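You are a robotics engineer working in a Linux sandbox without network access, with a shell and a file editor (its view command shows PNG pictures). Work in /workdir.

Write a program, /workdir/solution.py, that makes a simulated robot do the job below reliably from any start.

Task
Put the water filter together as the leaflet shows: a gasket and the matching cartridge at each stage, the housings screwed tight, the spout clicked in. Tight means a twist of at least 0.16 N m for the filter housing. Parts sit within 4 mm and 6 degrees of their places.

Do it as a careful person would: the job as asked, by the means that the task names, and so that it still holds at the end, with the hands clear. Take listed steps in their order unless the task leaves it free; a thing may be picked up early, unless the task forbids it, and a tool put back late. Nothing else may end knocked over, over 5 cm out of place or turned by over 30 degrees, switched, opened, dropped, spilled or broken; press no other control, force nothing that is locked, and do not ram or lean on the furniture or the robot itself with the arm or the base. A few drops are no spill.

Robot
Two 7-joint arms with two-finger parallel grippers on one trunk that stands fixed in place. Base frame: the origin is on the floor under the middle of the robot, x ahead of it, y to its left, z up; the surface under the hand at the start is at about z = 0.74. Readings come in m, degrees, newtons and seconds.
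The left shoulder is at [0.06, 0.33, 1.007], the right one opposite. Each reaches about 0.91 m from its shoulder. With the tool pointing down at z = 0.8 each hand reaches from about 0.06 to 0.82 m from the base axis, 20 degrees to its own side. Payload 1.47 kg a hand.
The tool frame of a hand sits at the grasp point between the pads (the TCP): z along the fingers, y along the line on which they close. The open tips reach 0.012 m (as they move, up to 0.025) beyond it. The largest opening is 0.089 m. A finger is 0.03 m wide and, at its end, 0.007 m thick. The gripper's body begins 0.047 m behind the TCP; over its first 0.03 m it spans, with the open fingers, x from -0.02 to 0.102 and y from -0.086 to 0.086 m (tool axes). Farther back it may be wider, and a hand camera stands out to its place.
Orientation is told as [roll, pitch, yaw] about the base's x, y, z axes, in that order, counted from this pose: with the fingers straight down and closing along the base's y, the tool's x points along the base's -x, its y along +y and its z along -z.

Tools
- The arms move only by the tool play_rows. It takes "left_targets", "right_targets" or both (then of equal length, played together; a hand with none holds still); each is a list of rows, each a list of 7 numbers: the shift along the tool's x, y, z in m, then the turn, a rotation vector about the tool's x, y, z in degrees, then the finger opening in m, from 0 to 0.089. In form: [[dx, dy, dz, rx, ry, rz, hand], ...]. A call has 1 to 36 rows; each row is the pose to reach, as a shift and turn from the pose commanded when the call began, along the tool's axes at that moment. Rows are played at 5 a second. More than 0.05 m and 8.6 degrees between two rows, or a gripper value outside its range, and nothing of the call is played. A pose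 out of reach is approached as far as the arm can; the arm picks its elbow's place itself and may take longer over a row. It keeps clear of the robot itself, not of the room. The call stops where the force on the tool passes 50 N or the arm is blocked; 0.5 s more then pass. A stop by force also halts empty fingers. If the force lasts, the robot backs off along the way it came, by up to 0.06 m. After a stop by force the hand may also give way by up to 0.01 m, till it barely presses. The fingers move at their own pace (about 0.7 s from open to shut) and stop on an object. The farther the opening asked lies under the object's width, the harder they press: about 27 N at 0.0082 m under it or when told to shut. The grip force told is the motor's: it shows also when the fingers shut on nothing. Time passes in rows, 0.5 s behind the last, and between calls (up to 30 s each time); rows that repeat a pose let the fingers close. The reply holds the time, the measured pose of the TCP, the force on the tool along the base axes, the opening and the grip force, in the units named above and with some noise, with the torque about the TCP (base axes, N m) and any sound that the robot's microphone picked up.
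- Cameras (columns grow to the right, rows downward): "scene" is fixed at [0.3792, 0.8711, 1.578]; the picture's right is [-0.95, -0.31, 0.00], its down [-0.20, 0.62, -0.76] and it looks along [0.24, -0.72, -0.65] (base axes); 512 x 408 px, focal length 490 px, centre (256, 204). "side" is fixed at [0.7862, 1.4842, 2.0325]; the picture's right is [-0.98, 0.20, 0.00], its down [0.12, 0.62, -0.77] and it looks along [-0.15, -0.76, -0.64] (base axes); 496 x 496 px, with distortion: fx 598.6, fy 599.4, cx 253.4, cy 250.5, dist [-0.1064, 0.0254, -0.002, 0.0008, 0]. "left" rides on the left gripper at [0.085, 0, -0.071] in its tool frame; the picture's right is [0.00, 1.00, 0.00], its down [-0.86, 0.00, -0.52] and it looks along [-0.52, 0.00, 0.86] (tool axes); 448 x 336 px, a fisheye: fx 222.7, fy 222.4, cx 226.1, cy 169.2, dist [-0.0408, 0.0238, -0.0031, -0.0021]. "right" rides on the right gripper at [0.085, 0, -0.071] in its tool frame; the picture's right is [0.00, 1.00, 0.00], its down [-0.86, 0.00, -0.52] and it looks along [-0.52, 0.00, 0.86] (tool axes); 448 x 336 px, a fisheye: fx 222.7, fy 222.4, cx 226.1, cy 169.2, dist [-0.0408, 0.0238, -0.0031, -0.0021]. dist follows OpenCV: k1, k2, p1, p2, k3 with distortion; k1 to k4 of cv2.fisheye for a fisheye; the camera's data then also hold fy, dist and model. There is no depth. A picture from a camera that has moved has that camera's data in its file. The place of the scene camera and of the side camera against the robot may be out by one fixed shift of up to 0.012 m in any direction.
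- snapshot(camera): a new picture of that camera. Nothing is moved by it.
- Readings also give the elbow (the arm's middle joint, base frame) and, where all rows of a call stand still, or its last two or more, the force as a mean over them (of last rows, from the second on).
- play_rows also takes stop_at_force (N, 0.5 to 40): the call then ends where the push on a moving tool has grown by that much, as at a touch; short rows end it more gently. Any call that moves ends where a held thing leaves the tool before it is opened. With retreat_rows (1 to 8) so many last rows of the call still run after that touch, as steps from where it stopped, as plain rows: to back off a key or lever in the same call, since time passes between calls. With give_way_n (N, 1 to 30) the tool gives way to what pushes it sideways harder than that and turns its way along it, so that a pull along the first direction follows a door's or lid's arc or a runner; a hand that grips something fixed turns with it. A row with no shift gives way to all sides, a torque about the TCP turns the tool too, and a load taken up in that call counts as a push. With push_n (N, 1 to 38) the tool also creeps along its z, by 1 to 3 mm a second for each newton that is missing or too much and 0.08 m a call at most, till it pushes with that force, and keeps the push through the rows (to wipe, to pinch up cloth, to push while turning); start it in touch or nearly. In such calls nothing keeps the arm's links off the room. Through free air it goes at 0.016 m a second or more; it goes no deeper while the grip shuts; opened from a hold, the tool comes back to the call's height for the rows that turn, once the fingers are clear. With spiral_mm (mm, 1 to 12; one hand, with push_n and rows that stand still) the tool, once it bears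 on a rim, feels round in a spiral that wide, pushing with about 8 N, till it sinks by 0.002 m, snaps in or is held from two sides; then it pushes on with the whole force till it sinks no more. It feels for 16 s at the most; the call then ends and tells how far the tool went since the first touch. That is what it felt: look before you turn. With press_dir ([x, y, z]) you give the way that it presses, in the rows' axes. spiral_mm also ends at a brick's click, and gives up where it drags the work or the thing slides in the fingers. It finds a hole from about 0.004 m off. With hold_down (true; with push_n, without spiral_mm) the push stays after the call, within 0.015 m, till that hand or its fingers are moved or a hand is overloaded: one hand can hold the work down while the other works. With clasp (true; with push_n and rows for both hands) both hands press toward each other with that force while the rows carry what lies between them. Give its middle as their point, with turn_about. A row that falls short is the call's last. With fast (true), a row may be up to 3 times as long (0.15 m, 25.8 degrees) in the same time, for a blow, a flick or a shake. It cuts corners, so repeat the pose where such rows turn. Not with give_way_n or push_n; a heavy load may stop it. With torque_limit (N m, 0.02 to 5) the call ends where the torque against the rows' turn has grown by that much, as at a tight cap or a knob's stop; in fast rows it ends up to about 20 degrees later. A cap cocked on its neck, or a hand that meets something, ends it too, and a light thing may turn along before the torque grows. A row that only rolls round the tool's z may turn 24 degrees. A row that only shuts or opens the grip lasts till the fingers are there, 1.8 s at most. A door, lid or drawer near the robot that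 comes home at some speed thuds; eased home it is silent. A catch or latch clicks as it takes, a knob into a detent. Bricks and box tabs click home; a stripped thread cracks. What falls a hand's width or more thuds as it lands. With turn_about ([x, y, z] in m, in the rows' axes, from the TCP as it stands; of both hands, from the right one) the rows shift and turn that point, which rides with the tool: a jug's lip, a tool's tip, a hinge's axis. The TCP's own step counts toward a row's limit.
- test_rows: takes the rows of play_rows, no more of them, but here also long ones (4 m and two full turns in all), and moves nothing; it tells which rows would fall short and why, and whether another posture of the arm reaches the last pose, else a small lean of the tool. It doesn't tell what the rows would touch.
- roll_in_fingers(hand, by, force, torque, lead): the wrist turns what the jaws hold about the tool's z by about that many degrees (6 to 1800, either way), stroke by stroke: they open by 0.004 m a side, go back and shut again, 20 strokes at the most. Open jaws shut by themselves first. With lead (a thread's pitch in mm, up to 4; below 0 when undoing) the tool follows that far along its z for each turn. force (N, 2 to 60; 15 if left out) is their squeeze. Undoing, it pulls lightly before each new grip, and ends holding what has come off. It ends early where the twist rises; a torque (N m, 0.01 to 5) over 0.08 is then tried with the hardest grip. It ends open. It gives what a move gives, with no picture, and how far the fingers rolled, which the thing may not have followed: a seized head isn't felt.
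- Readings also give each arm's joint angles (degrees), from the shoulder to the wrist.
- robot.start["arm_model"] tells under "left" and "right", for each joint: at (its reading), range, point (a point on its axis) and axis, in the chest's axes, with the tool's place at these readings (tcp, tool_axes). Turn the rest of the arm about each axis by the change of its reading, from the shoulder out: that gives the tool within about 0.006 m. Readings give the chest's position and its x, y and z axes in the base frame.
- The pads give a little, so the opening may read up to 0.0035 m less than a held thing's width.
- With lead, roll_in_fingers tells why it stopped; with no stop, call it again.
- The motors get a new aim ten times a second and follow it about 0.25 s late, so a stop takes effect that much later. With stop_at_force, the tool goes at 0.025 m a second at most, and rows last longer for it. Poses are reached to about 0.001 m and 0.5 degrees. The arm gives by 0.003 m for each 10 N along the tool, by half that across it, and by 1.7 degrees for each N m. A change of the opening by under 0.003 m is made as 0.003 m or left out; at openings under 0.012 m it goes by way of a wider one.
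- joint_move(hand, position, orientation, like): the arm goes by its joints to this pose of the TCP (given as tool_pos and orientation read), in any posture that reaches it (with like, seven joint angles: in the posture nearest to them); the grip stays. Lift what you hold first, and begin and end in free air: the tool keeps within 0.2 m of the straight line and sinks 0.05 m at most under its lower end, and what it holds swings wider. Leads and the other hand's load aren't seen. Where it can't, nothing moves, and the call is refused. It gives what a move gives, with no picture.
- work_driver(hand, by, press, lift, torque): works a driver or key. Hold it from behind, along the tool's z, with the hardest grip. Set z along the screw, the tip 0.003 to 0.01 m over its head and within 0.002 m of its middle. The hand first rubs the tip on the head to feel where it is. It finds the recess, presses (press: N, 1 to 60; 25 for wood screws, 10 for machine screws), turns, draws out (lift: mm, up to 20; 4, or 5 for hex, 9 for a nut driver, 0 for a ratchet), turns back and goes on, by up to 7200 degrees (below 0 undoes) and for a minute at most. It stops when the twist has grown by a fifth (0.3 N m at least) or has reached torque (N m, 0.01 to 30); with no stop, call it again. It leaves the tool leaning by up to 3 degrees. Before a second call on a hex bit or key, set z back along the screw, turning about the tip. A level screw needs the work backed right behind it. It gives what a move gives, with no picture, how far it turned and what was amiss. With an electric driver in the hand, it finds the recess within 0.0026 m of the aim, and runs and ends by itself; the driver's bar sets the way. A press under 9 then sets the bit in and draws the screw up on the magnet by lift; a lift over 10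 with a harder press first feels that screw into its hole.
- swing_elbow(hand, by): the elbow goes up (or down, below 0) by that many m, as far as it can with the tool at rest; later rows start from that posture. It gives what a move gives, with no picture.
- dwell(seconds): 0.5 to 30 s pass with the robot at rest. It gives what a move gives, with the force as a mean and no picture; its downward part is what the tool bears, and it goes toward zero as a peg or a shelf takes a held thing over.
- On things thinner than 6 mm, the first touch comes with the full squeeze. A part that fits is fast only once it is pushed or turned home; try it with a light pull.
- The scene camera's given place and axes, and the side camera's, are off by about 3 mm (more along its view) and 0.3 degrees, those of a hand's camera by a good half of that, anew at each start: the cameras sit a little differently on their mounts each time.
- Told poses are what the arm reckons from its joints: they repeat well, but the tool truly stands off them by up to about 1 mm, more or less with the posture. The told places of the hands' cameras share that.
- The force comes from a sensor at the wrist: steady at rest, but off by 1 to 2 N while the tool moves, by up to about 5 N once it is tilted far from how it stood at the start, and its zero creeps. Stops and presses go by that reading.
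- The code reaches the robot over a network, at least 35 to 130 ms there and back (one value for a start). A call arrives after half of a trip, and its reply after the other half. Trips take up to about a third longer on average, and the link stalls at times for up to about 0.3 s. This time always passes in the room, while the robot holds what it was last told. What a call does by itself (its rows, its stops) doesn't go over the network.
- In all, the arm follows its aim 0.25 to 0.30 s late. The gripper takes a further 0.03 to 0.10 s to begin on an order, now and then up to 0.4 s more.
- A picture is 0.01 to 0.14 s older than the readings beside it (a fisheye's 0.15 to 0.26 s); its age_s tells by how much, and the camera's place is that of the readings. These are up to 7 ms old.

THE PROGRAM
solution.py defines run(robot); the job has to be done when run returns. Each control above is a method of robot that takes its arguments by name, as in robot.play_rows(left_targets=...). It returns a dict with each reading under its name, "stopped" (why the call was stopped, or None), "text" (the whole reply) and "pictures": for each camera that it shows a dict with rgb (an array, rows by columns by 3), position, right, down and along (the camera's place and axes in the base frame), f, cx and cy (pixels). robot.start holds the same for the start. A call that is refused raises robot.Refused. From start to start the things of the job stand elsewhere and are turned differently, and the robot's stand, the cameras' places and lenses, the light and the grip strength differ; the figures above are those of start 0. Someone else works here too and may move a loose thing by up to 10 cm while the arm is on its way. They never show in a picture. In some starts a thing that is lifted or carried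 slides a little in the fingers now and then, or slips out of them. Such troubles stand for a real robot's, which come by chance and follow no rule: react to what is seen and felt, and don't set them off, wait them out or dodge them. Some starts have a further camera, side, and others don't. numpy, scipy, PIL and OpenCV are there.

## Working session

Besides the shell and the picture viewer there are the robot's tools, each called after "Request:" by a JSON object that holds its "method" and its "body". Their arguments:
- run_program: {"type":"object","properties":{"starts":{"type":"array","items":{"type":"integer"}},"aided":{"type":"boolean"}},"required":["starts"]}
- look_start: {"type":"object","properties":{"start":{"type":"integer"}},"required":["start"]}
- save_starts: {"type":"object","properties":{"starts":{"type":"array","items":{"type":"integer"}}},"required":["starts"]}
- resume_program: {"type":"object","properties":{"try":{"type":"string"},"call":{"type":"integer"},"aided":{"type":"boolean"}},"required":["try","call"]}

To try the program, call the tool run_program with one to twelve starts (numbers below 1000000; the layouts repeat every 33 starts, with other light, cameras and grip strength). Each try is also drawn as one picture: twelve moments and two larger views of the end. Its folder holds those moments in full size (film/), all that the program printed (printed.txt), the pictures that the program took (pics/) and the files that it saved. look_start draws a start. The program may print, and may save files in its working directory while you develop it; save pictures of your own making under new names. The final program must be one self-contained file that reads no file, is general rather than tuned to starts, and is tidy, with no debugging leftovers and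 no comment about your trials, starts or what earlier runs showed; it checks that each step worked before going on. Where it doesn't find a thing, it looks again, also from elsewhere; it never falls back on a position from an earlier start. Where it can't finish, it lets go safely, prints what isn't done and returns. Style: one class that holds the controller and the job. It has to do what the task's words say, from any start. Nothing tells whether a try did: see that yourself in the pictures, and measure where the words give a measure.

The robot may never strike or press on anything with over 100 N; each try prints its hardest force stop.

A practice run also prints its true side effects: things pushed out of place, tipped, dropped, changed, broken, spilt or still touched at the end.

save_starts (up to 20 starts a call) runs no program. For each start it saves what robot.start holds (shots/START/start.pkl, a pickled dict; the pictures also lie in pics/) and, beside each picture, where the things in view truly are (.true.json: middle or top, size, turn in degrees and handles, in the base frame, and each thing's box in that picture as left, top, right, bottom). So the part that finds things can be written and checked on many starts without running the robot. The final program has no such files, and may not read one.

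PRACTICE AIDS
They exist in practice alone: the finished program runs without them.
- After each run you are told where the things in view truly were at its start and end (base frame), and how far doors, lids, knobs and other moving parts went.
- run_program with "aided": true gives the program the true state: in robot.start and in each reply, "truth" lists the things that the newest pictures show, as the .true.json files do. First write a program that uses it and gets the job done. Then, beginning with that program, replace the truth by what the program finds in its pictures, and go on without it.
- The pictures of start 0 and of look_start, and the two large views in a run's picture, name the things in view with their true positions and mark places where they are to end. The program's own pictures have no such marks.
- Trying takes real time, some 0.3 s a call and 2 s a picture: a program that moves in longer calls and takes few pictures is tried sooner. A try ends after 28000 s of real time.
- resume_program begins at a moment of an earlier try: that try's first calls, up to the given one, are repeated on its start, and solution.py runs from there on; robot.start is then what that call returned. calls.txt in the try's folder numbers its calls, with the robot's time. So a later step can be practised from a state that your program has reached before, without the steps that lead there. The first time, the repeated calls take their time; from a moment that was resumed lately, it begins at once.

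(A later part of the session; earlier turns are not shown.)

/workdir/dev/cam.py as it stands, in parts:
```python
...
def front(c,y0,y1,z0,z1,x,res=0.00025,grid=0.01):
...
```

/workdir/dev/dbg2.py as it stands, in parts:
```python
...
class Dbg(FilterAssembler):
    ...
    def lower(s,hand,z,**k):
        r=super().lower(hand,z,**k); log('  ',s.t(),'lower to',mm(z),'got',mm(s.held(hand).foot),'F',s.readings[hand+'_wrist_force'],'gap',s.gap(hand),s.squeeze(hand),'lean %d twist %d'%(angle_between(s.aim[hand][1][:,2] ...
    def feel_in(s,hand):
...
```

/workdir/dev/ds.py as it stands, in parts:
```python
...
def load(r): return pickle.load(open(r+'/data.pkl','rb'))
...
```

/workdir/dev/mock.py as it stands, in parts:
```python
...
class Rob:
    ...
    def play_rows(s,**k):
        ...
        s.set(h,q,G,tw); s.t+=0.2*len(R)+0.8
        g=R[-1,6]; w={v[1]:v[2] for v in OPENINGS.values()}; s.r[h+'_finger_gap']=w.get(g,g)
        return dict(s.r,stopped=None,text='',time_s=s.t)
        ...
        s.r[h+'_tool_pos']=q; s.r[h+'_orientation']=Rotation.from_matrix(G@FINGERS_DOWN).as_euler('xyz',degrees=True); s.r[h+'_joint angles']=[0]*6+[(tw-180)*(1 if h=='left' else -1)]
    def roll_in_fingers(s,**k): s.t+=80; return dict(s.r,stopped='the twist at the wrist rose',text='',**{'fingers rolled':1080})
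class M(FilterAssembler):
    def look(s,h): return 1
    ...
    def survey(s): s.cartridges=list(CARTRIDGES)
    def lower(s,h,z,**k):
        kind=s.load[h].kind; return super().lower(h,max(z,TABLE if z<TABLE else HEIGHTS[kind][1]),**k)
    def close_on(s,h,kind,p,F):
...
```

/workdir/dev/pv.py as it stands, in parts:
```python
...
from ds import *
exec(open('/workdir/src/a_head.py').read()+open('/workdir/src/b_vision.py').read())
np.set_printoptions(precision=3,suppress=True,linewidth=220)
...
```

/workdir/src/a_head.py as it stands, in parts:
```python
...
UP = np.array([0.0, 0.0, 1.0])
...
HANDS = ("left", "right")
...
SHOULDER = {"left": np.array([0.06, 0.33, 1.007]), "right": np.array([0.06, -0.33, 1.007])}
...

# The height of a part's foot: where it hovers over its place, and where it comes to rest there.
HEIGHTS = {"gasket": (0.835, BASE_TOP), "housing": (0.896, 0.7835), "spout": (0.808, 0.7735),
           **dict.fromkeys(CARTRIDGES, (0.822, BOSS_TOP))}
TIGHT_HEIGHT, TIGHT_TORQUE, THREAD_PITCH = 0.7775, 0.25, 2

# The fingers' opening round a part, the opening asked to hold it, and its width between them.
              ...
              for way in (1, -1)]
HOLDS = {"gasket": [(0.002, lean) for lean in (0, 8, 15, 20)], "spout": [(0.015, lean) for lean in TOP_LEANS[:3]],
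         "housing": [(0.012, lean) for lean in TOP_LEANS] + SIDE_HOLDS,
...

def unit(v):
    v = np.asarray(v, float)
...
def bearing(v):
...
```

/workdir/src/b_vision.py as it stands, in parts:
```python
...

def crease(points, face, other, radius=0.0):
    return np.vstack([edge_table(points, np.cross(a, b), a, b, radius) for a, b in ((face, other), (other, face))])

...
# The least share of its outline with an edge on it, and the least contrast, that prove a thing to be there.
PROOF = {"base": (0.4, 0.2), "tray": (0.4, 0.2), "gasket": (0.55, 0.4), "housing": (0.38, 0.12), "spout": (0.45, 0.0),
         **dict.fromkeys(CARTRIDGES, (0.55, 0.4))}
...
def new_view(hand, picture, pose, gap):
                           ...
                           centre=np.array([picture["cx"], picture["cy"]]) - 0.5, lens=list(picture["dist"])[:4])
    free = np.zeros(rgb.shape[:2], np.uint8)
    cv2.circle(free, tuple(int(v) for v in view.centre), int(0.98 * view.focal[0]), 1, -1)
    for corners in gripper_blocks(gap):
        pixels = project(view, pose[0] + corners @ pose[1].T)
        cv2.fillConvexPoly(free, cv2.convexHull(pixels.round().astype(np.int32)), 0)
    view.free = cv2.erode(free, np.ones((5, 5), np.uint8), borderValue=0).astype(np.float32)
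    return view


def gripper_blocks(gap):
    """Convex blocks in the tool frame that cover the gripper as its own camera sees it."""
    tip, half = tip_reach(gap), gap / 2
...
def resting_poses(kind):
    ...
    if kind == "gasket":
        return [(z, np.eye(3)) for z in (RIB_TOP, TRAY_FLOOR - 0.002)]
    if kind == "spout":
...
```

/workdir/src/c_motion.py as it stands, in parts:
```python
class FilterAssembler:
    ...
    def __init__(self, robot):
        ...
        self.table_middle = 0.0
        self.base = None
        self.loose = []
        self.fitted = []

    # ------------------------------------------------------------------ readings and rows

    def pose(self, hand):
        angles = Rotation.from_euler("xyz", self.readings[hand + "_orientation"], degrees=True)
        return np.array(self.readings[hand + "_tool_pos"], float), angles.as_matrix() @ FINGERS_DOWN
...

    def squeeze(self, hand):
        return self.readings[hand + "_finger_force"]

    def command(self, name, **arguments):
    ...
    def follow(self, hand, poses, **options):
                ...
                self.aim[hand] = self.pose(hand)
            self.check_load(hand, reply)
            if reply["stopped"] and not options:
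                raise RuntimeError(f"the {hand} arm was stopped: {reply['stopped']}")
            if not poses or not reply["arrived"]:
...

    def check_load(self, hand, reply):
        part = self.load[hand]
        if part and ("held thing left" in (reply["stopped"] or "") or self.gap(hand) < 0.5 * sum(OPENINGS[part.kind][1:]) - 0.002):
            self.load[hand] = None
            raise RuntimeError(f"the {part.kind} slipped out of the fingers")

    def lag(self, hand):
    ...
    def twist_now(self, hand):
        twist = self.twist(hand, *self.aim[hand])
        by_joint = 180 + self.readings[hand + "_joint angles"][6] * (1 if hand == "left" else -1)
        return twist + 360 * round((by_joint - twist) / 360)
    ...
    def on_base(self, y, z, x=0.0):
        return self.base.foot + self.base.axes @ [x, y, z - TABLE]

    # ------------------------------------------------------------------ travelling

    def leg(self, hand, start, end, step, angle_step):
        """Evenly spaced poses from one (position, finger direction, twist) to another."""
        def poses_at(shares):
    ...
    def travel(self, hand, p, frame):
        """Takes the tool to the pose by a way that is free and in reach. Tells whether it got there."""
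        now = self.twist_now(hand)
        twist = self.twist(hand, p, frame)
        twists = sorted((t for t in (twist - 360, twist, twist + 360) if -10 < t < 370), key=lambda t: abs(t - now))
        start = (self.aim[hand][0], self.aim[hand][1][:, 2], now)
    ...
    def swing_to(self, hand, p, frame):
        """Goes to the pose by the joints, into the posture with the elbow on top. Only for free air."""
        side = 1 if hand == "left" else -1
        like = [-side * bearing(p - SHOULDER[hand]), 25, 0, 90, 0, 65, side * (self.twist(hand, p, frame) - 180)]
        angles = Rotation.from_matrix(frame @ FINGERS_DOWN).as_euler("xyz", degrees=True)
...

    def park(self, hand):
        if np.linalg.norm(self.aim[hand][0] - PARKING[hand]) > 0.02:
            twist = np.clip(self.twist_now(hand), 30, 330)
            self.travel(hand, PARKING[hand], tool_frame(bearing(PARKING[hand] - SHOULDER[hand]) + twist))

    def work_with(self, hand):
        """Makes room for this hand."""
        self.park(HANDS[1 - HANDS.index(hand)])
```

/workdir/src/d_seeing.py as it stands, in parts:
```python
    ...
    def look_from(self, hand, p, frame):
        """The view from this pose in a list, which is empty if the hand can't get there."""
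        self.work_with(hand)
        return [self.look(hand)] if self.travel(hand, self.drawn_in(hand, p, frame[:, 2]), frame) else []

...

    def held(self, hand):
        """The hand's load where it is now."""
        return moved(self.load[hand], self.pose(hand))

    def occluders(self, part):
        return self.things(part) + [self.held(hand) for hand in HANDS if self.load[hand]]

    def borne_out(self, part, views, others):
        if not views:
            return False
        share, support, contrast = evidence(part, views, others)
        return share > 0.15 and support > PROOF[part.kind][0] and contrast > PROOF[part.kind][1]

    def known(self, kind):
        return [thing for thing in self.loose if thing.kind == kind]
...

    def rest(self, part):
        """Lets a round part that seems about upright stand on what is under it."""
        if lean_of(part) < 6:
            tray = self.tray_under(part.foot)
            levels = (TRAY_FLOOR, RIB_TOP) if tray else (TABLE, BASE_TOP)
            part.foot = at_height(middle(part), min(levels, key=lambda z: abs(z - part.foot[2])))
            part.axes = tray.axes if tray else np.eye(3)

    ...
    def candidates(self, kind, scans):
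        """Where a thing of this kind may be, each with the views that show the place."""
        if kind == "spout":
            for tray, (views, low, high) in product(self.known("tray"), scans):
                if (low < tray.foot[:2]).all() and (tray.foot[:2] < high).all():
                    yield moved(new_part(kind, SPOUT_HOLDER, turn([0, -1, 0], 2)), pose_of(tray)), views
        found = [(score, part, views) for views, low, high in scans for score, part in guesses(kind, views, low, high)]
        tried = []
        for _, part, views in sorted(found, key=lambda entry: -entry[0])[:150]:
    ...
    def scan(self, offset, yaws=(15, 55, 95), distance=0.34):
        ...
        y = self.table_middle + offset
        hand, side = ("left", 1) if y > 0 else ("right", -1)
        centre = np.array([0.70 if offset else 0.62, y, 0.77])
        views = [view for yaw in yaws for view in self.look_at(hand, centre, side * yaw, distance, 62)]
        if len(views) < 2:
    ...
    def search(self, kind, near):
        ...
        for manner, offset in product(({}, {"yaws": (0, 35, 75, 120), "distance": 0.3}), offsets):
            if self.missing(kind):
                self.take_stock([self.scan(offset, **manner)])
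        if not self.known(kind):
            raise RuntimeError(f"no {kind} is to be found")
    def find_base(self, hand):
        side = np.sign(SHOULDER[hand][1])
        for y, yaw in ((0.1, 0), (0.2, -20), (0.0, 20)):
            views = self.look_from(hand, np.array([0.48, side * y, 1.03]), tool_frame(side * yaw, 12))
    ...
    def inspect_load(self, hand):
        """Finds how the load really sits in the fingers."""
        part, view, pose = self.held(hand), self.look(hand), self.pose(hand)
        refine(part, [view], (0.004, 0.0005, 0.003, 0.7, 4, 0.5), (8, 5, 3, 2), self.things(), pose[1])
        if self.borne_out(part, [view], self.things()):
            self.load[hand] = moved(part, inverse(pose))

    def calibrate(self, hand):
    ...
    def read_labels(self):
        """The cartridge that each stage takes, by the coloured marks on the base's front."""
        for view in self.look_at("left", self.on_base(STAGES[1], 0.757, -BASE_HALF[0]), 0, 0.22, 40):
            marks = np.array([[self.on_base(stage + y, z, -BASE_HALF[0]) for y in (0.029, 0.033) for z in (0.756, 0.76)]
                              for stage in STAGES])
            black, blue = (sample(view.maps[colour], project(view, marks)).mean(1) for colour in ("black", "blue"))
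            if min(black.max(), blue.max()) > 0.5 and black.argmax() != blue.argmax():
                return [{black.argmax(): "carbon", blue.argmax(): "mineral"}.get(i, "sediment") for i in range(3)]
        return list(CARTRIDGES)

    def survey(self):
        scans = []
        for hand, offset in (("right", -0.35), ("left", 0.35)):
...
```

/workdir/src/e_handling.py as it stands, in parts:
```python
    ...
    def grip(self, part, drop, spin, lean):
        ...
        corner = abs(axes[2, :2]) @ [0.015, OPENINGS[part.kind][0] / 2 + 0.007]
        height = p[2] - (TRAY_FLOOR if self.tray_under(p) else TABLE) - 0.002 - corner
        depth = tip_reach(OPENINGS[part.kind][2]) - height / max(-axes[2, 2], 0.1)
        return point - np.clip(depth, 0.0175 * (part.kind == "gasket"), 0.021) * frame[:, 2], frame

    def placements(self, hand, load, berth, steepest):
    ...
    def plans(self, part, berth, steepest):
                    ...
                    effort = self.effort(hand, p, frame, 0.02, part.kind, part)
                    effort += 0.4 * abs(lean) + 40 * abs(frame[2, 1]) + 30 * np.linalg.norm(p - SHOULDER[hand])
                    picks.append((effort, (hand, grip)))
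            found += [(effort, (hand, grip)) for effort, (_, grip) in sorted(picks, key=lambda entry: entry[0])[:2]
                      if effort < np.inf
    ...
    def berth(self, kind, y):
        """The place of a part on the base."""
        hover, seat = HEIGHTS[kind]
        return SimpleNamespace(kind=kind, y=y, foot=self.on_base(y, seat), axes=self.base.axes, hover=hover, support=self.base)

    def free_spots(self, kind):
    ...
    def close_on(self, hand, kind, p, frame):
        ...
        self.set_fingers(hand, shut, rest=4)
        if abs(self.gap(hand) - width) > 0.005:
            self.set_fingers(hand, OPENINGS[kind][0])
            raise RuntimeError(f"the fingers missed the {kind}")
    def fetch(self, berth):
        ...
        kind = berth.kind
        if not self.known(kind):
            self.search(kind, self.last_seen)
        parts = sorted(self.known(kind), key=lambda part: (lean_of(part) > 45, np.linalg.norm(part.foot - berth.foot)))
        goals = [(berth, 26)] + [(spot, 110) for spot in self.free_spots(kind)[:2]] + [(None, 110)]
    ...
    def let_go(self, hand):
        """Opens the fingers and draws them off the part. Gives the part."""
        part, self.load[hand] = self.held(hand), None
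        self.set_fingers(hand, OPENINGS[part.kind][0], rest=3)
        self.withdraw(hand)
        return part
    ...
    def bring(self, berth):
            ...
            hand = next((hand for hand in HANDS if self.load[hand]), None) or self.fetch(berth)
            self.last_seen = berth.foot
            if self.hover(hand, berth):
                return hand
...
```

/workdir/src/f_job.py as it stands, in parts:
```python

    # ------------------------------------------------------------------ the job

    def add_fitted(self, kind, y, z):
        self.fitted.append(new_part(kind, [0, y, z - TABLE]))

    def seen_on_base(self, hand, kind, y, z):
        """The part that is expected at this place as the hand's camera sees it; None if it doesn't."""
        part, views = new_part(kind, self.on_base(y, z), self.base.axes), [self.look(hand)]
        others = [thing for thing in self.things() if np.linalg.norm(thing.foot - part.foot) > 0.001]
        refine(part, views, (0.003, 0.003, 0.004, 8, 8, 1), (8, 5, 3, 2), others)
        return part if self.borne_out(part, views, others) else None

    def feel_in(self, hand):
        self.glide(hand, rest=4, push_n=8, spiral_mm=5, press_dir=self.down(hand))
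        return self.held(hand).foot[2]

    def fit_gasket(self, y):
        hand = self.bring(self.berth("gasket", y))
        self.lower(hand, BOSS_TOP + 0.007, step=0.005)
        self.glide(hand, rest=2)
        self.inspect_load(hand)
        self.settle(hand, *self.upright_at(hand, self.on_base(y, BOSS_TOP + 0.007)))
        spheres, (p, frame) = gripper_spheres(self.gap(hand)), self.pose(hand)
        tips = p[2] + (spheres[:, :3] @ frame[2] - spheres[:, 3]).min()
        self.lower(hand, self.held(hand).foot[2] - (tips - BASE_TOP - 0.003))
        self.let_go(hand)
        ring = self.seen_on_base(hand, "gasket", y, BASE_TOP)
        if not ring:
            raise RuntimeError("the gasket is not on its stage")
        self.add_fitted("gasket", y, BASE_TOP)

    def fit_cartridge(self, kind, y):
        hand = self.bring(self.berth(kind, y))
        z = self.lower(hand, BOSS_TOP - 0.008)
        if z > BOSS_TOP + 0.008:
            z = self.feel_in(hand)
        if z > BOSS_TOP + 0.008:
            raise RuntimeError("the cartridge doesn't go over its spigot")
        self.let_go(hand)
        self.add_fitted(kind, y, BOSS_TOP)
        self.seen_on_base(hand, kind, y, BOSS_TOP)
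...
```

```bash
cd /workdir && cp -r src src_022 && python3 - <<'EOF'
import re
def sub(path, old, new, count=1):
    s=open(path).read()
    assert old in s, (path, old[:60])
    open(path,'w').write(s.replace(old,new,count))
A,B,C,D,E='src/a_head.py','src/b_vision.py','src/c_motion.py','src/d_seeing.py','src/e_handling.py'
sub(A,'''# The height of a part's foot: where it hovers over its place, and where it comes to rest there.
HEIGHTS = {"gasket": (0.835, BASE_TOP), "housing": (0.896, 0.7835), "spout": (0.808, 0.7735),
           **dict.fromkeys(CARTRIDGES, (0.822, BOSS_TOP))}
TIGHT_HEIGHT, TIGHT_TORQUE, THREAD_PITCH = 0.7775, 0.25, 2
''','''# The height of a part's foot: where it hovers over its place, and where it comes to rest there.
HEIGHTS = {"gasket": (0.835, BASE_TOP), "housing": (0.896, 0.7835), "spout": (0.808, 0.7735),
           **dict.fromkeys(CARTRIDGES, (0.822, BOSS_TOP))}
TIGHT_TORQUE, THREAD_PITCH, THREAD_ANGLE = 0.25, 2, 1060
''')
sub(A,'for lean in (0, 8, 15, 20)]','for lean in range(0, 21, 4)]')
sub(A,'''def unit(v):''','''def other(hand):
    return HANDS[1 - HANDS.index(hand)]


def side_of(hand):
    return 1 if hand == "left" else -1


def unit(v):''')
sub(B,'def crease(points, face, other, radius=0.0):\n    return np.vstack([edge_table(points, np.cross(a, b), a, b, radius) for a, b in ((face, other), (other, face))])',
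      'def crease(points, one, two, radius=0.0):\n    return np.vstack([edge_table(points, np.cross(a, b), a, b, radius) for a, b in ((one, two), (two, one))])')
sub(B,'"housing": (0.38, 0.12), "spout": (0.45, 0.0)','"housing": (0.42, 0.28), "spout": (0.5, 0.0)')
sub(B,'''    free = np.zeros(rgb.shape[:2], np.uint8)
    cv2.circle(free, tuple(int(v) for v in view.centre), int(0.98 * view.focal[0]), 1, -1)
    for corners in gripper_blocks(gap):
        pixels = project(view, pose[0] + corners @ pose[1].T)
        cv2.fillConvexPoly(free, cv2.convexHull(pixels.round().astype(np.int32)), 0)
    view.free = cv2.erode(free, np.ones((5, 5), np.uint8), borderValue=0).astype(np.float32)
    return view
''','''    view.free = np.zeros(rgb.shape[:2], np.float32)
    cv2.circle(view.free[2:-2, 2:-2], tuple(int(v) - 2 for v in view.centre), int(0.97 * view.focal[0]), 1, -1)
    mask_gripper(view, pose, gap)
    return view


def mask_gripper(view, pose, gap):
    for corners in gripper_blocks(gap):
        hull = cv2.convexHull(project(view, pose[0] + corners @ pose[1].T).round().astype(np.int32))
        cv2.fillConvexPoly(view.free, hull, 0)
        cv2.polylines(view.free, [hull], True, 0, 4)
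''')
sub(B,'''Convex blocks in the tool frame that cover the gripper as its own camera sees it.''','''Convex blocks in the tool frame that cover the fingers and the palm.''')
sub(B,'''        return [(z, np.eye(3)) for z in (RIB_TOP, TRAY_FLOOR - 0.002)]''','''        level = [(z, np.eye(3)) for z in (RIB_TOP, TRAY_FLOOR - 0.002, BASE_TOP)]
        return level + [(BASE_TOP + 0.008, turn(heading(yaw), 18)) for yaw in np.arange(0, 360, 45.0)]''')
# motion
sub(C,'''        self.base = None
        self.loose = []
        self.fitted = []
''','''        self.base = None
        self.loose = []
        self.fitted = []
        self.cartridges = CARTRIDGES
        self.last_seen = np.zeros(3)
        self.rolled = dict.fromkeys(STAGES, 0.0)
        self.clicked = False
''')
sub(C,'''            self.check_load(hand, reply)
            if reply["stopped"] and not options:
''','''            self.check_load(hand)
            if reply["stopped"] and (not options or "held thing left" in reply["stopped"]):
''')
sub(C,'''    def check_load(self, hand, reply):
        part = self.load[hand]
        if part and ("held thing left" in (reply["stopped"] or "") or self.gap(hand) < 0.5 * sum(OPENINGS[part.kind][1:]) - 0.002):
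            self.load[hand] = None
            raise RuntimeError(f"the {part.kind} slipped out of the fingers")
''','''    def grips(self, hand):
        return self.readings[hand + "_finger_force"] > 0.9 and self.gap(hand) > 0.004

    def check_load(self, hand):
        part = self.load[hand]
        if part and not self.grips(hand):
            self.command("dwell", seconds=1.0)
            if not self.grips(hand):
                self.last_seen, self.load[hand] = self.held(hand).foot, None
                raise RuntimeError(f"the {part.kind} slipped out of the fingers")
''')
sub(C,'''    def squeeze(self, hand):
        return self.readings[hand + "_finger_force"]
''','''    def joints(self, hand):
        return self.readings[hand + "_joint angles"]

    def held(self, hand):
        """The hand's load where it is now."""
        return moved(self.load[hand], self.pose(hand))
''')
sub(C,'''self.readings[hand + "_joint angles"][6] * (1 if hand == "left" else -1)''','''self.joints(hand)[6] * side_of(hand)''')
sub(C,'''Tells whether it got there."""
        now =''','''Tells whether it got there."""
        if not self.load[hand] and self.is_contorted(hand):
            self.straighten(hand)
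        now =''')
sub(C,'''        side = 1 if hand == "left" else -1
''','''        side = side_of(hand)
''')
sub(C,'''    def park(self, hand):
        if np.linalg.norm(self.aim[hand][0] - PARKING[hand]) > 0.02:
            twist = np.clip(self.twist_now(hand), 30, 330)
            self.travel(hand, PARKING[hand], tool_frame(bearing(PARKING[hand] - SHOULDER[hand]) + twist))

    def work_with(self, hand):
        """Makes room for this hand."""
        self.park(HANDS[1 - HANDS.index(hand)])
''','''    def is_contorted(self, hand):
        """Whether the elbow or the wrist has turned over, or would on the way to pointing down."""
        _, _, upper_arm, _, forearm, wrist, _ = self.joints(hand)
        return abs(upper_arm) > 80 or abs(forearm) > 110 or wrist < 10

    def parking(self, hand):
        return PARKING[hand], tool_frame(bearing(PARKING[hand] - SHOULDER[hand]) + np.clip(self.twist_now(hand), 30, 330))

    def straighten(self, hand):
        p, frame = self.aim[hand]
        self.glide(hand, self.drawn_in(hand, at_height(p, PARKING[hand][2]), frame[:, 2]), rest=1)
        self.swing_to(hand, *self.parking(hand))

    def park(self, hand):
        if not self.load[hand] and np.linalg.norm(self.aim[hand][0] - PARKING[hand]) > 0.02:
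            if not self.travel(hand, *self.parking(hand)):
                self.straighten(hand)
''')
# seeing
sub(D,'''        self.work_with(hand)
''','''        self.park(other(hand))
''')
sub(D,'''    def held(self, hand):
        """The hand's load where it is now."""
        return moved(self.load[hand], self.pose(hand))

''','')
sub(D,'''    def borne_out(self, part, views, others):
        if not views:
            return False
        share, support, contrast = evidence(part, views, others)
        return share > 0.15 and support > PROOF[part.kind][0] and contrast > PROOF[part.kind][1]
''','''    def borne_out(self, part, views, others):
        """Whether the views prove the part. A single one is a close look at a known thing, and less is asked of it."""
        if not views:
            return False
        share, *scores = evidence(part, views, others)
        return share > 0.15 and (scores > np.array(PROOF[part.kind]) * (0.65 if len(views) == 1 else 1)).all()
''')
sub(D,'''    def rest(self, part):
        """Lets a round part that seems about upright stand on what is under it."""
        if lean_of(part) < 6:
            tray = self.tray_under(part.foot)
            levels = (TRAY_FLOOR, RIB_TOP) if tray else (TABLE, BASE_TOP)
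            part.foot = at_height(middle(part), min(levels, key=lambda z: abs(z - part.foot[2])))
''','''    def floor_under(self, p):
        return TRAY_FLOOR if self.tray_under(p) else BASE_TOP if distance_to(self.base, at_height(p, TABLE)) < 0.001 else TABLE

    def rest(self, part):
        """Lets a round part that seems about upright stand on what is under it."""
        if lean_of(part) < 6:
            tray = self.tray_under(part.foot)
            levels = (self.floor_under(part.foot), RIB_TOP if tray else BOSS_TOP)
            part.foot = at_height(middle(part), min(levels, key=lambda z: abs(z - part.foot[2])))
''')
sub(D,'''        if kind == "spout":
            for tray, (views, low, high) in product(self.known("tray"), scans):
                if (low < tray.foot[:2]).all() and (tray.foot[:2] < high).all():
                    yield moved(new_part(kind, SPOUT_HOLDER, turn([0, -1, 0], 2)), pose_of(tray)), views
''','''        if kind == "spout":
            holders = [moved(new_part(kind, SPOUT_HOLDER, turn([0, -1, 0], 2)), pose_of(tray)) for tray in self.known("tray")]
            for part, (views, low, high) in product([*holders, self.seat(kind, SOCKET)], scans):
                if (low < part.foot[:2]).all() and (part.foot[:2] < high).all():
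                    yield part, views
''')
sub(D,'''        side = np.sign(SHOULDER[hand][1])
''','''        side = side_of(hand)
''',2)
sub(D,'''        hand, side = ("left", 1) if y > 0 else ("right", -1)
''','''        hand = "left" if y > 0 else "right"
''')
sub(D,'centre, side * yaw, distance, 62)','centre, side_of(hand) * yaw, distance, 62)')
sub(D,'''        part, view, pose = self.held(hand), self.look(hand), self.pose(hand)
        refine(part, [view], (0.004, 0.0005, 0.003, 0.7, 4, 0.5), (8, 5, 3, 2), self.things(), pose[1])
        if self.borne_out(part, [view], self.things()):
            self.load[hand] = moved(part, inverse(pose))
''','''        kind, views = self.load[hand].kind, [self.look(hand)]
        if (kind == "spout" or not self.fit_load(hand, views)) and kind != "gasket":
            for view in self.look_at(other(hand), middle(self.held(hand)), 90 * side_of(hand), 0.32, 30):
                mask_gripper(view, self.pose(hand), self.gap(hand))
                self.fit_load(hand, [view])
            self.park(other(hand))

    def fit_load(self, hand, views):
        """Fits the load to the views, allowing that it slid or swung in the fingers. Tells whether it was found."""
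        pose, others, fits = self.pose(hand), self.things(), []
        for slide, swing in product((0, 0.006), (0, -5, 5, -10, 10)):
            part = moved(self.load[hand], (pose[0] - slide * UP, pose[1] @ turn([0, 1, 0], swing)))
            refine(part, views, (0.004, 0.0007, 0.003, 0.7, 4, 0.5), (8, 5, 3, 2), others, pose[1])
            fits.append((sum(evidence(part, views, others)[1:]) - 0.1 * bool(slide or swing), part))
        part = max(fits, key=lambda fit: fit[0])[1]
        found = self.borne_out(part, views, others)
        if found:
            self.load[hand] = moved(part, inverse(pose))
        return found
''')
sub(D,'''        """Finds how the load really sits in the fingers."""''','''        """Finds how the load really sits in the fingers: by the hand's own camera, or from the side by the other one's."""''')
sub(D,'''        for view in self.look_at("left", self.on_base(STAGES[1], 0.757, -BASE_HALF[0]), 0, 0.22, 40):
            marks = np.array([[self.on_base(stage + y, z, -BASE_HALF[0]) for y in (0.029, 0.033) for z in (0.756, 0.76)]
                              for stage in STAGES])
            black, blue = (sample(view.maps[colour], project(view, marks)).mean(1) for colour in ("black", "blue"))
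            if min(black.max(), blue.max()) > 0.5 and black.argmax() != blue.argmax():
                return [{black.argmax(): "carbon", blue.argmax(): "mineral"}.get(i, "sediment") for i in range(3)]
        return list(CARTRIDGES)
''','''        marks = np.array([[self.on_base(stage + y, z, -BASE_HALF[0]) for y in (0.029, 0.033) for z in (0.756, 0.76)]
                          for stage in STAGES])
        for hand, yaw in (("left", 0), ("left", -20), ("right", 15)):
            for view in self.look_at(hand, marks.mean((0, 1)), yaw, 0.22, 40):
                black, blue = (sample(view.maps[colour], project(view, marks)).mean(1) for colour in ("black", "blue"))
                if min(black.max(), blue.max()) > 0.5 and black.argmax() != blue.argmax():
                    return [{black.argmax(): "carbon", blue.argmax(): "mineral"}.get(i, "sediment") for i in range(3)]
        return CARTRIDGES
''')
sub(D,'''by the coloured marks on the base's front."""''','''by the coloured marks on the base's front, or else as on the leaflet."""''')
sub(C,'''        return self.base.foot + self.base.axes @ [x, y, z - TABLE]
''','''        return self.base.foot + self.base.axes @ [x, y, z - TABLE]

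    def seat(self, kind, y):
        """A part as it sits in its place on the base."""
        return new_part(kind, self.on_base(y, HEIGHTS[kind][1]), self.base.axes)
''')
# handling
sub(E,'''        height = p[2] - (TRAY_FLOOR if self.tray_under(p) else TABLE) - 0.002 - corner
        depth = tip_reach(OPENINGS[part.kind][2]) - height / max(-axes[2, 2], 0.1)
        return point - np.clip(depth, 0.0175 * (part.kind == "gasket"), 0.021) * frame[:, 2], frame
''','''        height = p[2] - self.floor_under(p) - 0.001 - corner
        depth = tip_reach(OPENINGS[part.kind][2]) - height / max(-axes[2, 2], 0.1)
        return point - np.clip(depth, 0, 0.022) * frame[:, 2], frame
''')
sub(E,'''                    effort += 0.4 * abs(lean) + 40 * abs(frame[2, 1]) + 30 * np.linalg.norm(p - SHOULDER[hand])
''','''                    effort += 0.4 * abs(lean) + 40 * abs(frame[2, 1]) + 30 * np.linalg.norm(p - SHOULDER[hand])
                    effort += 2000 * max(0.0, (middle(part) - p) @ frame[:, 2]) * (part.kind == "gasket")
''')
sub(E,'''        """The place of a part on the base."""
        hover, seat = HEIGHTS[kind]
        return SimpleNamespace(kind=kind, y=y, foot=self.on_base(y, seat), axes=self.base.axes, hover=hover, support=self.base)
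''','''        """The place on the base that a part is carried to."""
        hover, z = HEIGHTS[kind]
        foot = self.on_base(y, BOSS_TOP if kind == "gasket" else z)
        return SimpleNamespace(kind=kind, y=y, foot=foot, axes=self.base.axes, hover=hover, support=self.base)
''')
sub(E,'''        if abs(self.gap(hand) - width) > 0.005:
''','''        if not self.grips(hand) or min(abs(self.gap(hand) - w) for w in (width, 2 * SIZE[kind][0])) > 0.005:
''')
sub(E,'''        if not self.known(kind):
            self.search(kind, self.last_seen)
''','''        if self.missing(kind):
            self.search(kind, self.last_seen)
''')
sub(E,'''            self.last_seen = berth.foot
            if self.hover''','''            if self.hover''')
sub(E,'''        part, self.load[hand] = self.held(hand), None
''','''        part, self.load[hand] = self.held(hand), None
        self.last_seen = part.foot
''')
open('src/f_job.py','w').write('''
    # ------------------------------------------------------------------ the job

    def sits(self, kind, y, views):
        """Whether the views show a part of this kind in its place."""
        seat, part, others = self.seat(kind, y), self.seat(kind, y), self.things()
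        tilt = 8 if kind == "gasket" else 2
        refine(part, views, (0.003, 0.003, 0.004, tilt, tilt, 1), (8, 5, 3, 2), others)
        off = middle(part) - middle(seat)
        return self.borne_out(part, views, others) and max(np.hypot(*off[:2]), abs(off[2])) < 0.004 and lean_of(part) < 6

    def views_of(self, p):
        """A place on the base from two sides."""
        hand = "left" if p[1] > 0 else "right"
        return [view for yaw in (-30, 30) for view in self.look_at(hand, p, yaw, 0.25, 55)]

    def fit(self, kind, y, put_in):
        """Brings a part to its place and puts it in, unless one that was lost from sight is there already."""
        may_sit = self.missing(kind) and (kind != "spout" or self.clicked)
        if not may_sit or not self.sits(kind, y, self.views_of(middle(self.seat(kind, y)))):
            hand = self.bring(self.berth(kind, y))
            put_in(hand, y)
            self.let_go(hand)
            if not self.sits(kind, y, [self.look(hand)]):
                raise RuntimeError(f"the {kind} is not seen to sit in its place")
        self.fitted.append(moved(self.seat(kind, y), inverse(pose_of(self.base))))

    def lower_tips(self, hand, z, step):
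        """Lowers the load till the fingertips are at this height."""
        spheres, (p, frame) = gripper_spheres(self.gap(hand)), self.pose(hand)
        tips = p[2] + (spheres[:, :3] @ frame[2] - spheres[:, 3]).min()
        self.lower(hand, self.held(hand).foot[2] - (tips - z), step)

    def put_gasket_in(self, hand, y):
        """The ring is carried squeezed to an oval; it is round again once it is down over the spigot."""
        self.lower_tips(hand, BOSS_TOP + 0.002, 0.005)
        self.glide(hand, rest=2)
        if self.gap(hand) < 0.05:
            raise RuntimeError("the gasket isn't round")
        self.inspect_load(hand)
        self.settle(hand, *self.upright_at(hand, self.on_base(y, self.held(hand).foot[2])))
        self.lower_tips(hand, BASE_TOP + 0.002, 0.002)

    def put_cartridge_in(self, hand, _):
        if self.lower(hand, BOSS_TOP - 0.008) > BOSS_TOP + 0.008:
            self.glide(hand, rest=4, push_n=8, spiral_mm=5, press_dir=self.down(hand))
        if self.held(hand).foot[2] > BOSS_TOP + 0.008:
            raise RuntimeError("the cartridge doesn't go over its spigot")

    def put_housing_on(self, hand, _):
        if self.lower(hand, BOSS_TOP + 0.012, step=0.005) > BOSS_TOP + 0.014 \\
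                or self.lower(hand, BASE_TOP - 0.002) > BOSS_TOP + 0.005:
            raise RuntimeError("the housing doesn't go over its stage")

    def put_spout_in(self, hand, y):
        """Tries places round the aim, lifting between them, till the stem is in the socket; then pushes it home."""
        for radius, yaw in [(0.0, 0), *product((0.0013, 0.0026), (0, 180, 60, 240, 120, 300))]:
            self.settle(hand, *self.upright_at(hand, self.on_base(y, SOCKET_TOP + 0.006) + radius * heading(yaw)))
            if self.lower(hand, SOCKET_TOP - 0.02) < SOCKET_TOP - 0.006:
                break
            self.shift(hand, 0.005 * UP)
        else:
            raise RuntimeError("the spout doesn't go into its socket")
        for push in (20, 32):
            self.glide(hand, rest=4, push_n=push, press_dir=self.down(hand))
            self.clicked = self.is_fast(hand)
            if self.clicked:
                return
        raise RuntimeError("the spout doesn't click in")

    def is_fast(self, hand):
        """Takes the push off the load, and tries whether it stays under a light pull."""
        force = lambda: self.readings[hand + "_wrist_force"][2]
        self.shift(hand, 0.0003 * max(0.0, force()) * UP, rest=3)
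        before = force()
        self.shift(hand, 0.0015 * UP, rest=3)
        pull = before - force()
        self.shift(hand, -0.0015 * UP, rest=1)
        return pull > 1.5

    def fit_gasket(self, stage):
        self.fit("gasket", STAGES[stage], self.put_gasket_in)

    def fit_cartridge(self, stage):
        self.fit(self.cartridges[stage], STAGES[stage], self.put_cartridge_in)

    def fit_housing(self, stage):
        self.fit("housing", STAGES[stage], self.put_housing_on)

    def fit_spout(self):
        self.fit("spout", SOCKET, self.put_spout_in)

    def screw_housing(self, stage):
        y, z = STAGES[stage], HEIGHTS["housing"][1] + SIZE["housing"][1] - 0.012
        hand = min(HANDS, key=lambda hand: np.linalg.norm(self.on_base(y, z) - SHOULDER[hand]))
        frame = tool_frame(bearing(self.on_base(y, z) - SHOULDER[hand]) + 270)
        self.park(other(hand))
        self.opening[hand] = OPENINGS["housing"][0]
        if not self.travel(hand, self.on_base(y, z + 0.05), frame):
            raise RuntimeError("the housing is out of reach")
        self.check_base(hand)
        self.close_on(hand, "housing", self.on_base(y, z), frame)
        reply = self.command("roll_in_fingers", hand=hand, by=1800, force=20, torque=TIGHT_TORQUE, lead=THREAD_PITCH)
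        self.aim[hand], self.opening[hand] = self.pose(hand), OPENINGS["housing"][0]
        self.withdraw(hand)
        self.rolled[y] += abs(reply["fingers rolled"])
        if "torque asked for" not in (reply["stopped"] or "") or self.rolled[y] < 0.75 * THREAD_ANGLE:
            raise RuntimeError("the housing isn't screwed down")

    def recover(self):
        """Takes the hands up and away from whatever went wrong."""
        for hand in HANDS:
            if self.load[hand]:
                self.shift(hand, max(0.0, HEIGHTS[self.load[hand].kind][0] - self.held(hand).foot[2]) * UP, step=0.01)
            elif self.aim[hand][0][2] < 1.0:
                if self.grips(hand):
                    self.set_fingers(hand, min(WIDE_OPEN, self.gap(hand) + 0.018))
                self.withdraw(hand, 0.08)

    def attempt(self, step, *arguments):
        """Runs a step till it works, within reason. Tells whether it did."""
        for tries in range(8):
            try:
                if tries:
                    self.recover()
                step(*arguments)
                return True
            except (RuntimeError, self.robot.Refused) as trouble:
                print(f"Trouble: {trouble}.")
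        return False

    def clear_hands(self):
        for hand in HANDS:
            if self.load[hand]:
                self.set_down(hand)
            self.park(hand)

    def steps(self):
        stages = list(enumerate(("left", "middle", "right")))
        return [("find the parts", self.survey),
                *[(f"seat the {name} gasket", self.fit_gasket, i) for i, name in stages[::-1]],
                *[(f"seat the {name} cartridge", self.fit_cartridge, i) for i, name in stages[::-1]],
                *[(f"{verb} the {name} housing", step, i) for i, name in stages
                  for verb, step in (("put on", self.fit_housing), ("tighten", self.screw_housing))],
                ("click the spout in", self.fit_spout)]

    def assemble(self):
        steps = self.steps()
        while steps and self.attempt(*steps[0][1:]):
            steps.pop(0)
        if not self.attempt(self.clear_hands):
            steps.append(("take the hands clear",))
        print("Not done: " + ", ".join(step[0] for step in steps) + "." if steps else "The water filter is put together.")
''')
EOF
cat > dev/dbg3.py <<'EOF'


import pickle, builtins, time, traceback, re
def log(*a):
    with open('log.txt','a') as f: builtins.print(*a,file=f)
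np.set_printoptions(precision=1,suppress=True,linewidth=200)
def mm(v): return '['+' '.join('%.1f'%(1000*x) for x in np.atleast_1d(v))+']'
def print(*a): log('!!',*a); builtins.print(*a)
class Dbg(FilterAssembler):
    def __init__(s,robot):
        super().__init__(robot); s.views=[]; s.tag=''; s.truth=[]; s.ncall=0; s.tv=0; s.states={}; s.nc=0
    def t(s): return '%d/%d'%(s.readings['time_s'],s.ncall)
    def squeeze(s,h): return s.readings[h+'_finger_force']
    def J(s,h): return 'J'+str([int(j) for j in s.joints(h)])
    def command(s,name,**k):
        r=super().command(name,**k); s.ncall+=1
        if name=='snapshot':
            s.truth=r.get('truth') or []; h=k['camera']
            p=dict(r['pictures'][h]); p['rgb']=cv2.imencode('.png',p['rgb'])[1]
            s.views.append(dict(tag=s.tag,hand=h,pic=p,pose=s.pose(h),gap=s.gap(h),truth=s.truth,mount=s.mounting[h].copy(),load=s.load[h] and vars(s.load[h]).copy(),oload=s.load[other(h)] and vars(s.held(other(h))).copy(),opose=s.pose(other(h)),ogap=s.gap(other(h)),things=[vars(t).copy() for t in s.things()],t=s.t()))
        heard=[l for l in r['text'].split('\n') if l.startswith('heard')]
        if heard: log('  ',s.t(),name,heard)
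        if r['stopped'] and 'changed by as much' not in r['stopped']: log('  ',s.t(),name,'STOP',r['stopped'][:160])
        if name=='roll_in_fingers': log('  ',s.t(),'rolled',r['fingers rolled'],r['strokes'],mm(s.pose(k['hand'])[0]))
        if 'spiral_mm' in k: log('  ',s.t(),'FEEL')
        return r
    def err(s,part):
        T=[t for t in s.truth if part.kind in t['name']]
        if not T: return 'tilt %.1f'%lean_of(part)
        c=middle(part)
        if part.kind=='spout': c=c-0.028*part.axes[:,0]
        t=min(T,key=lambda t:np.linalg.norm(np.array(t['centre'])-c)); e=c-t['centre']
        if part.kind in('base','tray'): e[2]=0
        return 'err %s tilt %.1f/%s'%(mm(e),lean_of(part),t['tilt'])+(' yaw %.1f/%s'%(bearing(part.axes[:,0]),t['yaw']+90) if part.kind in('base','tray','spout') else '')
    def borne_out(s,part,views,others):
        ok=super().borne_out(part,views,others)
        if views:
            ev=evidence(part,views,others)
            if ok or len(views)<3 or ev[1]>0.25: log('    ','v%d'%(len(s.views)-1),part.kind,'OK' if ok else 'NO',len(views),'ev %.2f %.2f %.2f'%ev,mm(middle(part)),s.err(part))
        return ok
    def arm_can(s,hand,poses):
        ok=super().arm_can(hand,poses); s.ncall+=1; s.nc+=not ok
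        return ok
    def travel(s,hand,p,frame,**k):
        s.nc=0; ok=super().travel(hand,p,frame,**k)
        if not ok or s.nc: log('  ',s.t(),'travel ok' if ok else 'TRAVEL FAILED',hand,mm(p),frame[:,2],'tw %d lag %.1f cannot %d'%(s.twist(hand,p,frame),s.lag(hand),s.nc),s.J(hand))
        return ok
    def straighten(s,hand):
        a=s.J(hand); super().straighten(hand); log('  ',s.t(),'STRAIGHTEN',hand,a,s.J(hand))
    def attempt(s,step,*a):
        s.tag=step.__name__+str(a); log(s.t(),s.tag,'cpu %d'%time.process_time())
        s.states[s.ncall]=pickle.dumps({k:v for k,v in vars(s).items() if k not in('robot','views','states','readings','truth')})
        return super().attempt(step,*a)
    def close_on(s,hand,kind,p,frame):
        try: super().close_on(hand,kind,p,frame)
        finally: log('  ',s.t(),'grip',hand,kind,'lean %d twist %d'%(angle_between(frame[:,2],-UP),s.twist(hand,p,frame)),'gap',s.gap(hand),s.squeeze(hand),'miss',mm(s.pose(hand)[0]-p),'Fz',s.readings[hand+'_wrist_force'][2])
    def lower(s,hand,z,*a,**k):
        r=super().lower(hand,z,*a,**k); log('  ',s.t(),'lower to',mm(z),'got',mm(s.held(hand).foot),'F',s.readings[hand+'_wrist_force'],'gap',s.gap(hand),s.squeeze(hand),'lean %d twist %d'%(angle_between(s.aim[hand][1][:,2],-UP),s.twist_now(hand))); return r
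    def inspect_load(s,hand):
        a=s.load[hand]; super().inspect_load(hand); b=s.load[hand]
        log('     in hand change',mm(b.foot-a.foot),np.degrees(Rotation.from_matrix(b.axes@a.axes.T).as_rotvec()))
    def set_down(s,hand):
        log('  ',s.t(),'SET DOWN'); return super().set_down(hand)
    def scan(s,*a,**k):
        log('  ',s.t(),'scan',a,k); return super().scan(*a,**k)
def go(s,f):
    t0=time.time()
    try: f()
    except Exception: log(traceback.format_exc()); builtins.print('CRASHED')
    finally: log(s.t(),'real %d'%(time.time()-t0)); pickle.dump(s.views,open('views.pkl','wb')); pickle.dump(s.states,open('states.pkl','wb'))
def run(robot):
    s=Dbg(robot); go(s,s.assemble)
EOF
cat > dev/x1.py <<'EOF'

class X(Dbg):
    hung=0
    def put_gasket_in(s,hand,y):
        if not s.hung:
            s.lower_tips(hand,BOSS_TOP+0.012,0.005)
            for i in range(10):
                s.shift(hand,-0.001*UP,rest=2); log('    z',mm(s.held(hand).foot[2]),s.gap(hand),s.squeeze(hand))
            s.hung=1; s.inspect_load(hand)
            a=(s.readings['time_s']*977)%360; r=0.003+0.004*((s.readings['time_s']*131)%1)
            s.settle(hand,*s.upright_at(hand,s.on_base(y,s.held(hand).foot[2])+r*heading(a))); log('   HANG',a,r,s.gap(hand))
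            return
        return super().put_gasket_in(hand,y)
    def is_fast(s,hand):
        o=s.shift
        def sh(h,by,**k):
            r=o(h,by,**k); log('     pull',mm(by),mm(s.held(h).foot),s.readings[h+'_wrist_force']); return r
        log('     pushed',mm(s.held(hand).foot),s.readings[hand+'_wrist_force'],[k for k in s.readings if 'left' not in k and 'right' not in k])
        s.shift=sh; r=super().is_fast(hand); del s.shift; return r
    def steps(s):
        S=super().steps(); return [S[0],S[2],S[-1]]
def run(robot):
    s=X(robot); go(s,s.assemble)
EOF
dev/mk.sh dev/dbg3.py dev/x1.py
sed -i 's/def seen_on_base.*/def sits(s,k,y,v): return True\n    def is_fast(s,h): return True/; s/def lower(s,h,z,\*\*k)/def lower(s,h,z,*a,**k)/; s/HEIGHTS\[kind\]\[1\]),\*\*k)/HEIGHTS[kind][1]),*a,**k)/; s/\[0\]\*6+\[/[0,0,0,90,0,65,/; s/the twist at the wrist rose/the twist at the wrist rose to the torque asked for/' dev/mock.py
python3 - <<'EOF'
s=open('/workdir/dev/mock.py').read()
s=s.replace("s.r[h+'_finger_gap']=w.get(g,g)","s.r[h+'_finger_gap']=0.054 if g==0.032 and abs(q[0]-0.645)<0.02 and q[2]<0.825 and c.load[h] and abs(q[1]-c.table_middle)<0.14 else w.get(g,g); s.r[h+'_finger_force']=20*(g in w)")
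open('/workdir/dev/mock.py','w').write(s)
EOF
cd dev && python3 -W ignore mock.py "[0,2,17,30]"
```

```text
1427 solution.py
The water filter is put together.
0 [] t 644 cpu 5 gL:4 gL:0 gL:0 mL:10 cL:10 sL:10 hR:18 hL:0 hR:10 hL:0 hR:0 hR:0 sR:2
The water filter is put together.
2 [-86] t 681 cpu 6 gL:0 gL:0 gL:0 mL:10 cL:0 sL:0 hR:0 RELAY(0) hL:0 hL:0 hR:18 hL:0 hR:0 RELAY(89) hL:0 hL:0 sR:2
The water filter is put together.
17 [] t 620 cpu 7 gL:16 gL:4 gL:0 mL:18 cL:10 sL:0 hR:10 hL:0 hR:0 hR:0 hR:10 hR:0 sR:2
The water filter is put together.
30 [-26, -147] t 692 cpu 8 gL:4 gL:0 gL:0 mL:10 cL:0 sL:0 hR:18 hL:0 hR:21 RELAY(75) hR:10 hL:0 hR:0 RELAY(89) hR:0 hR:0 sR:2
```

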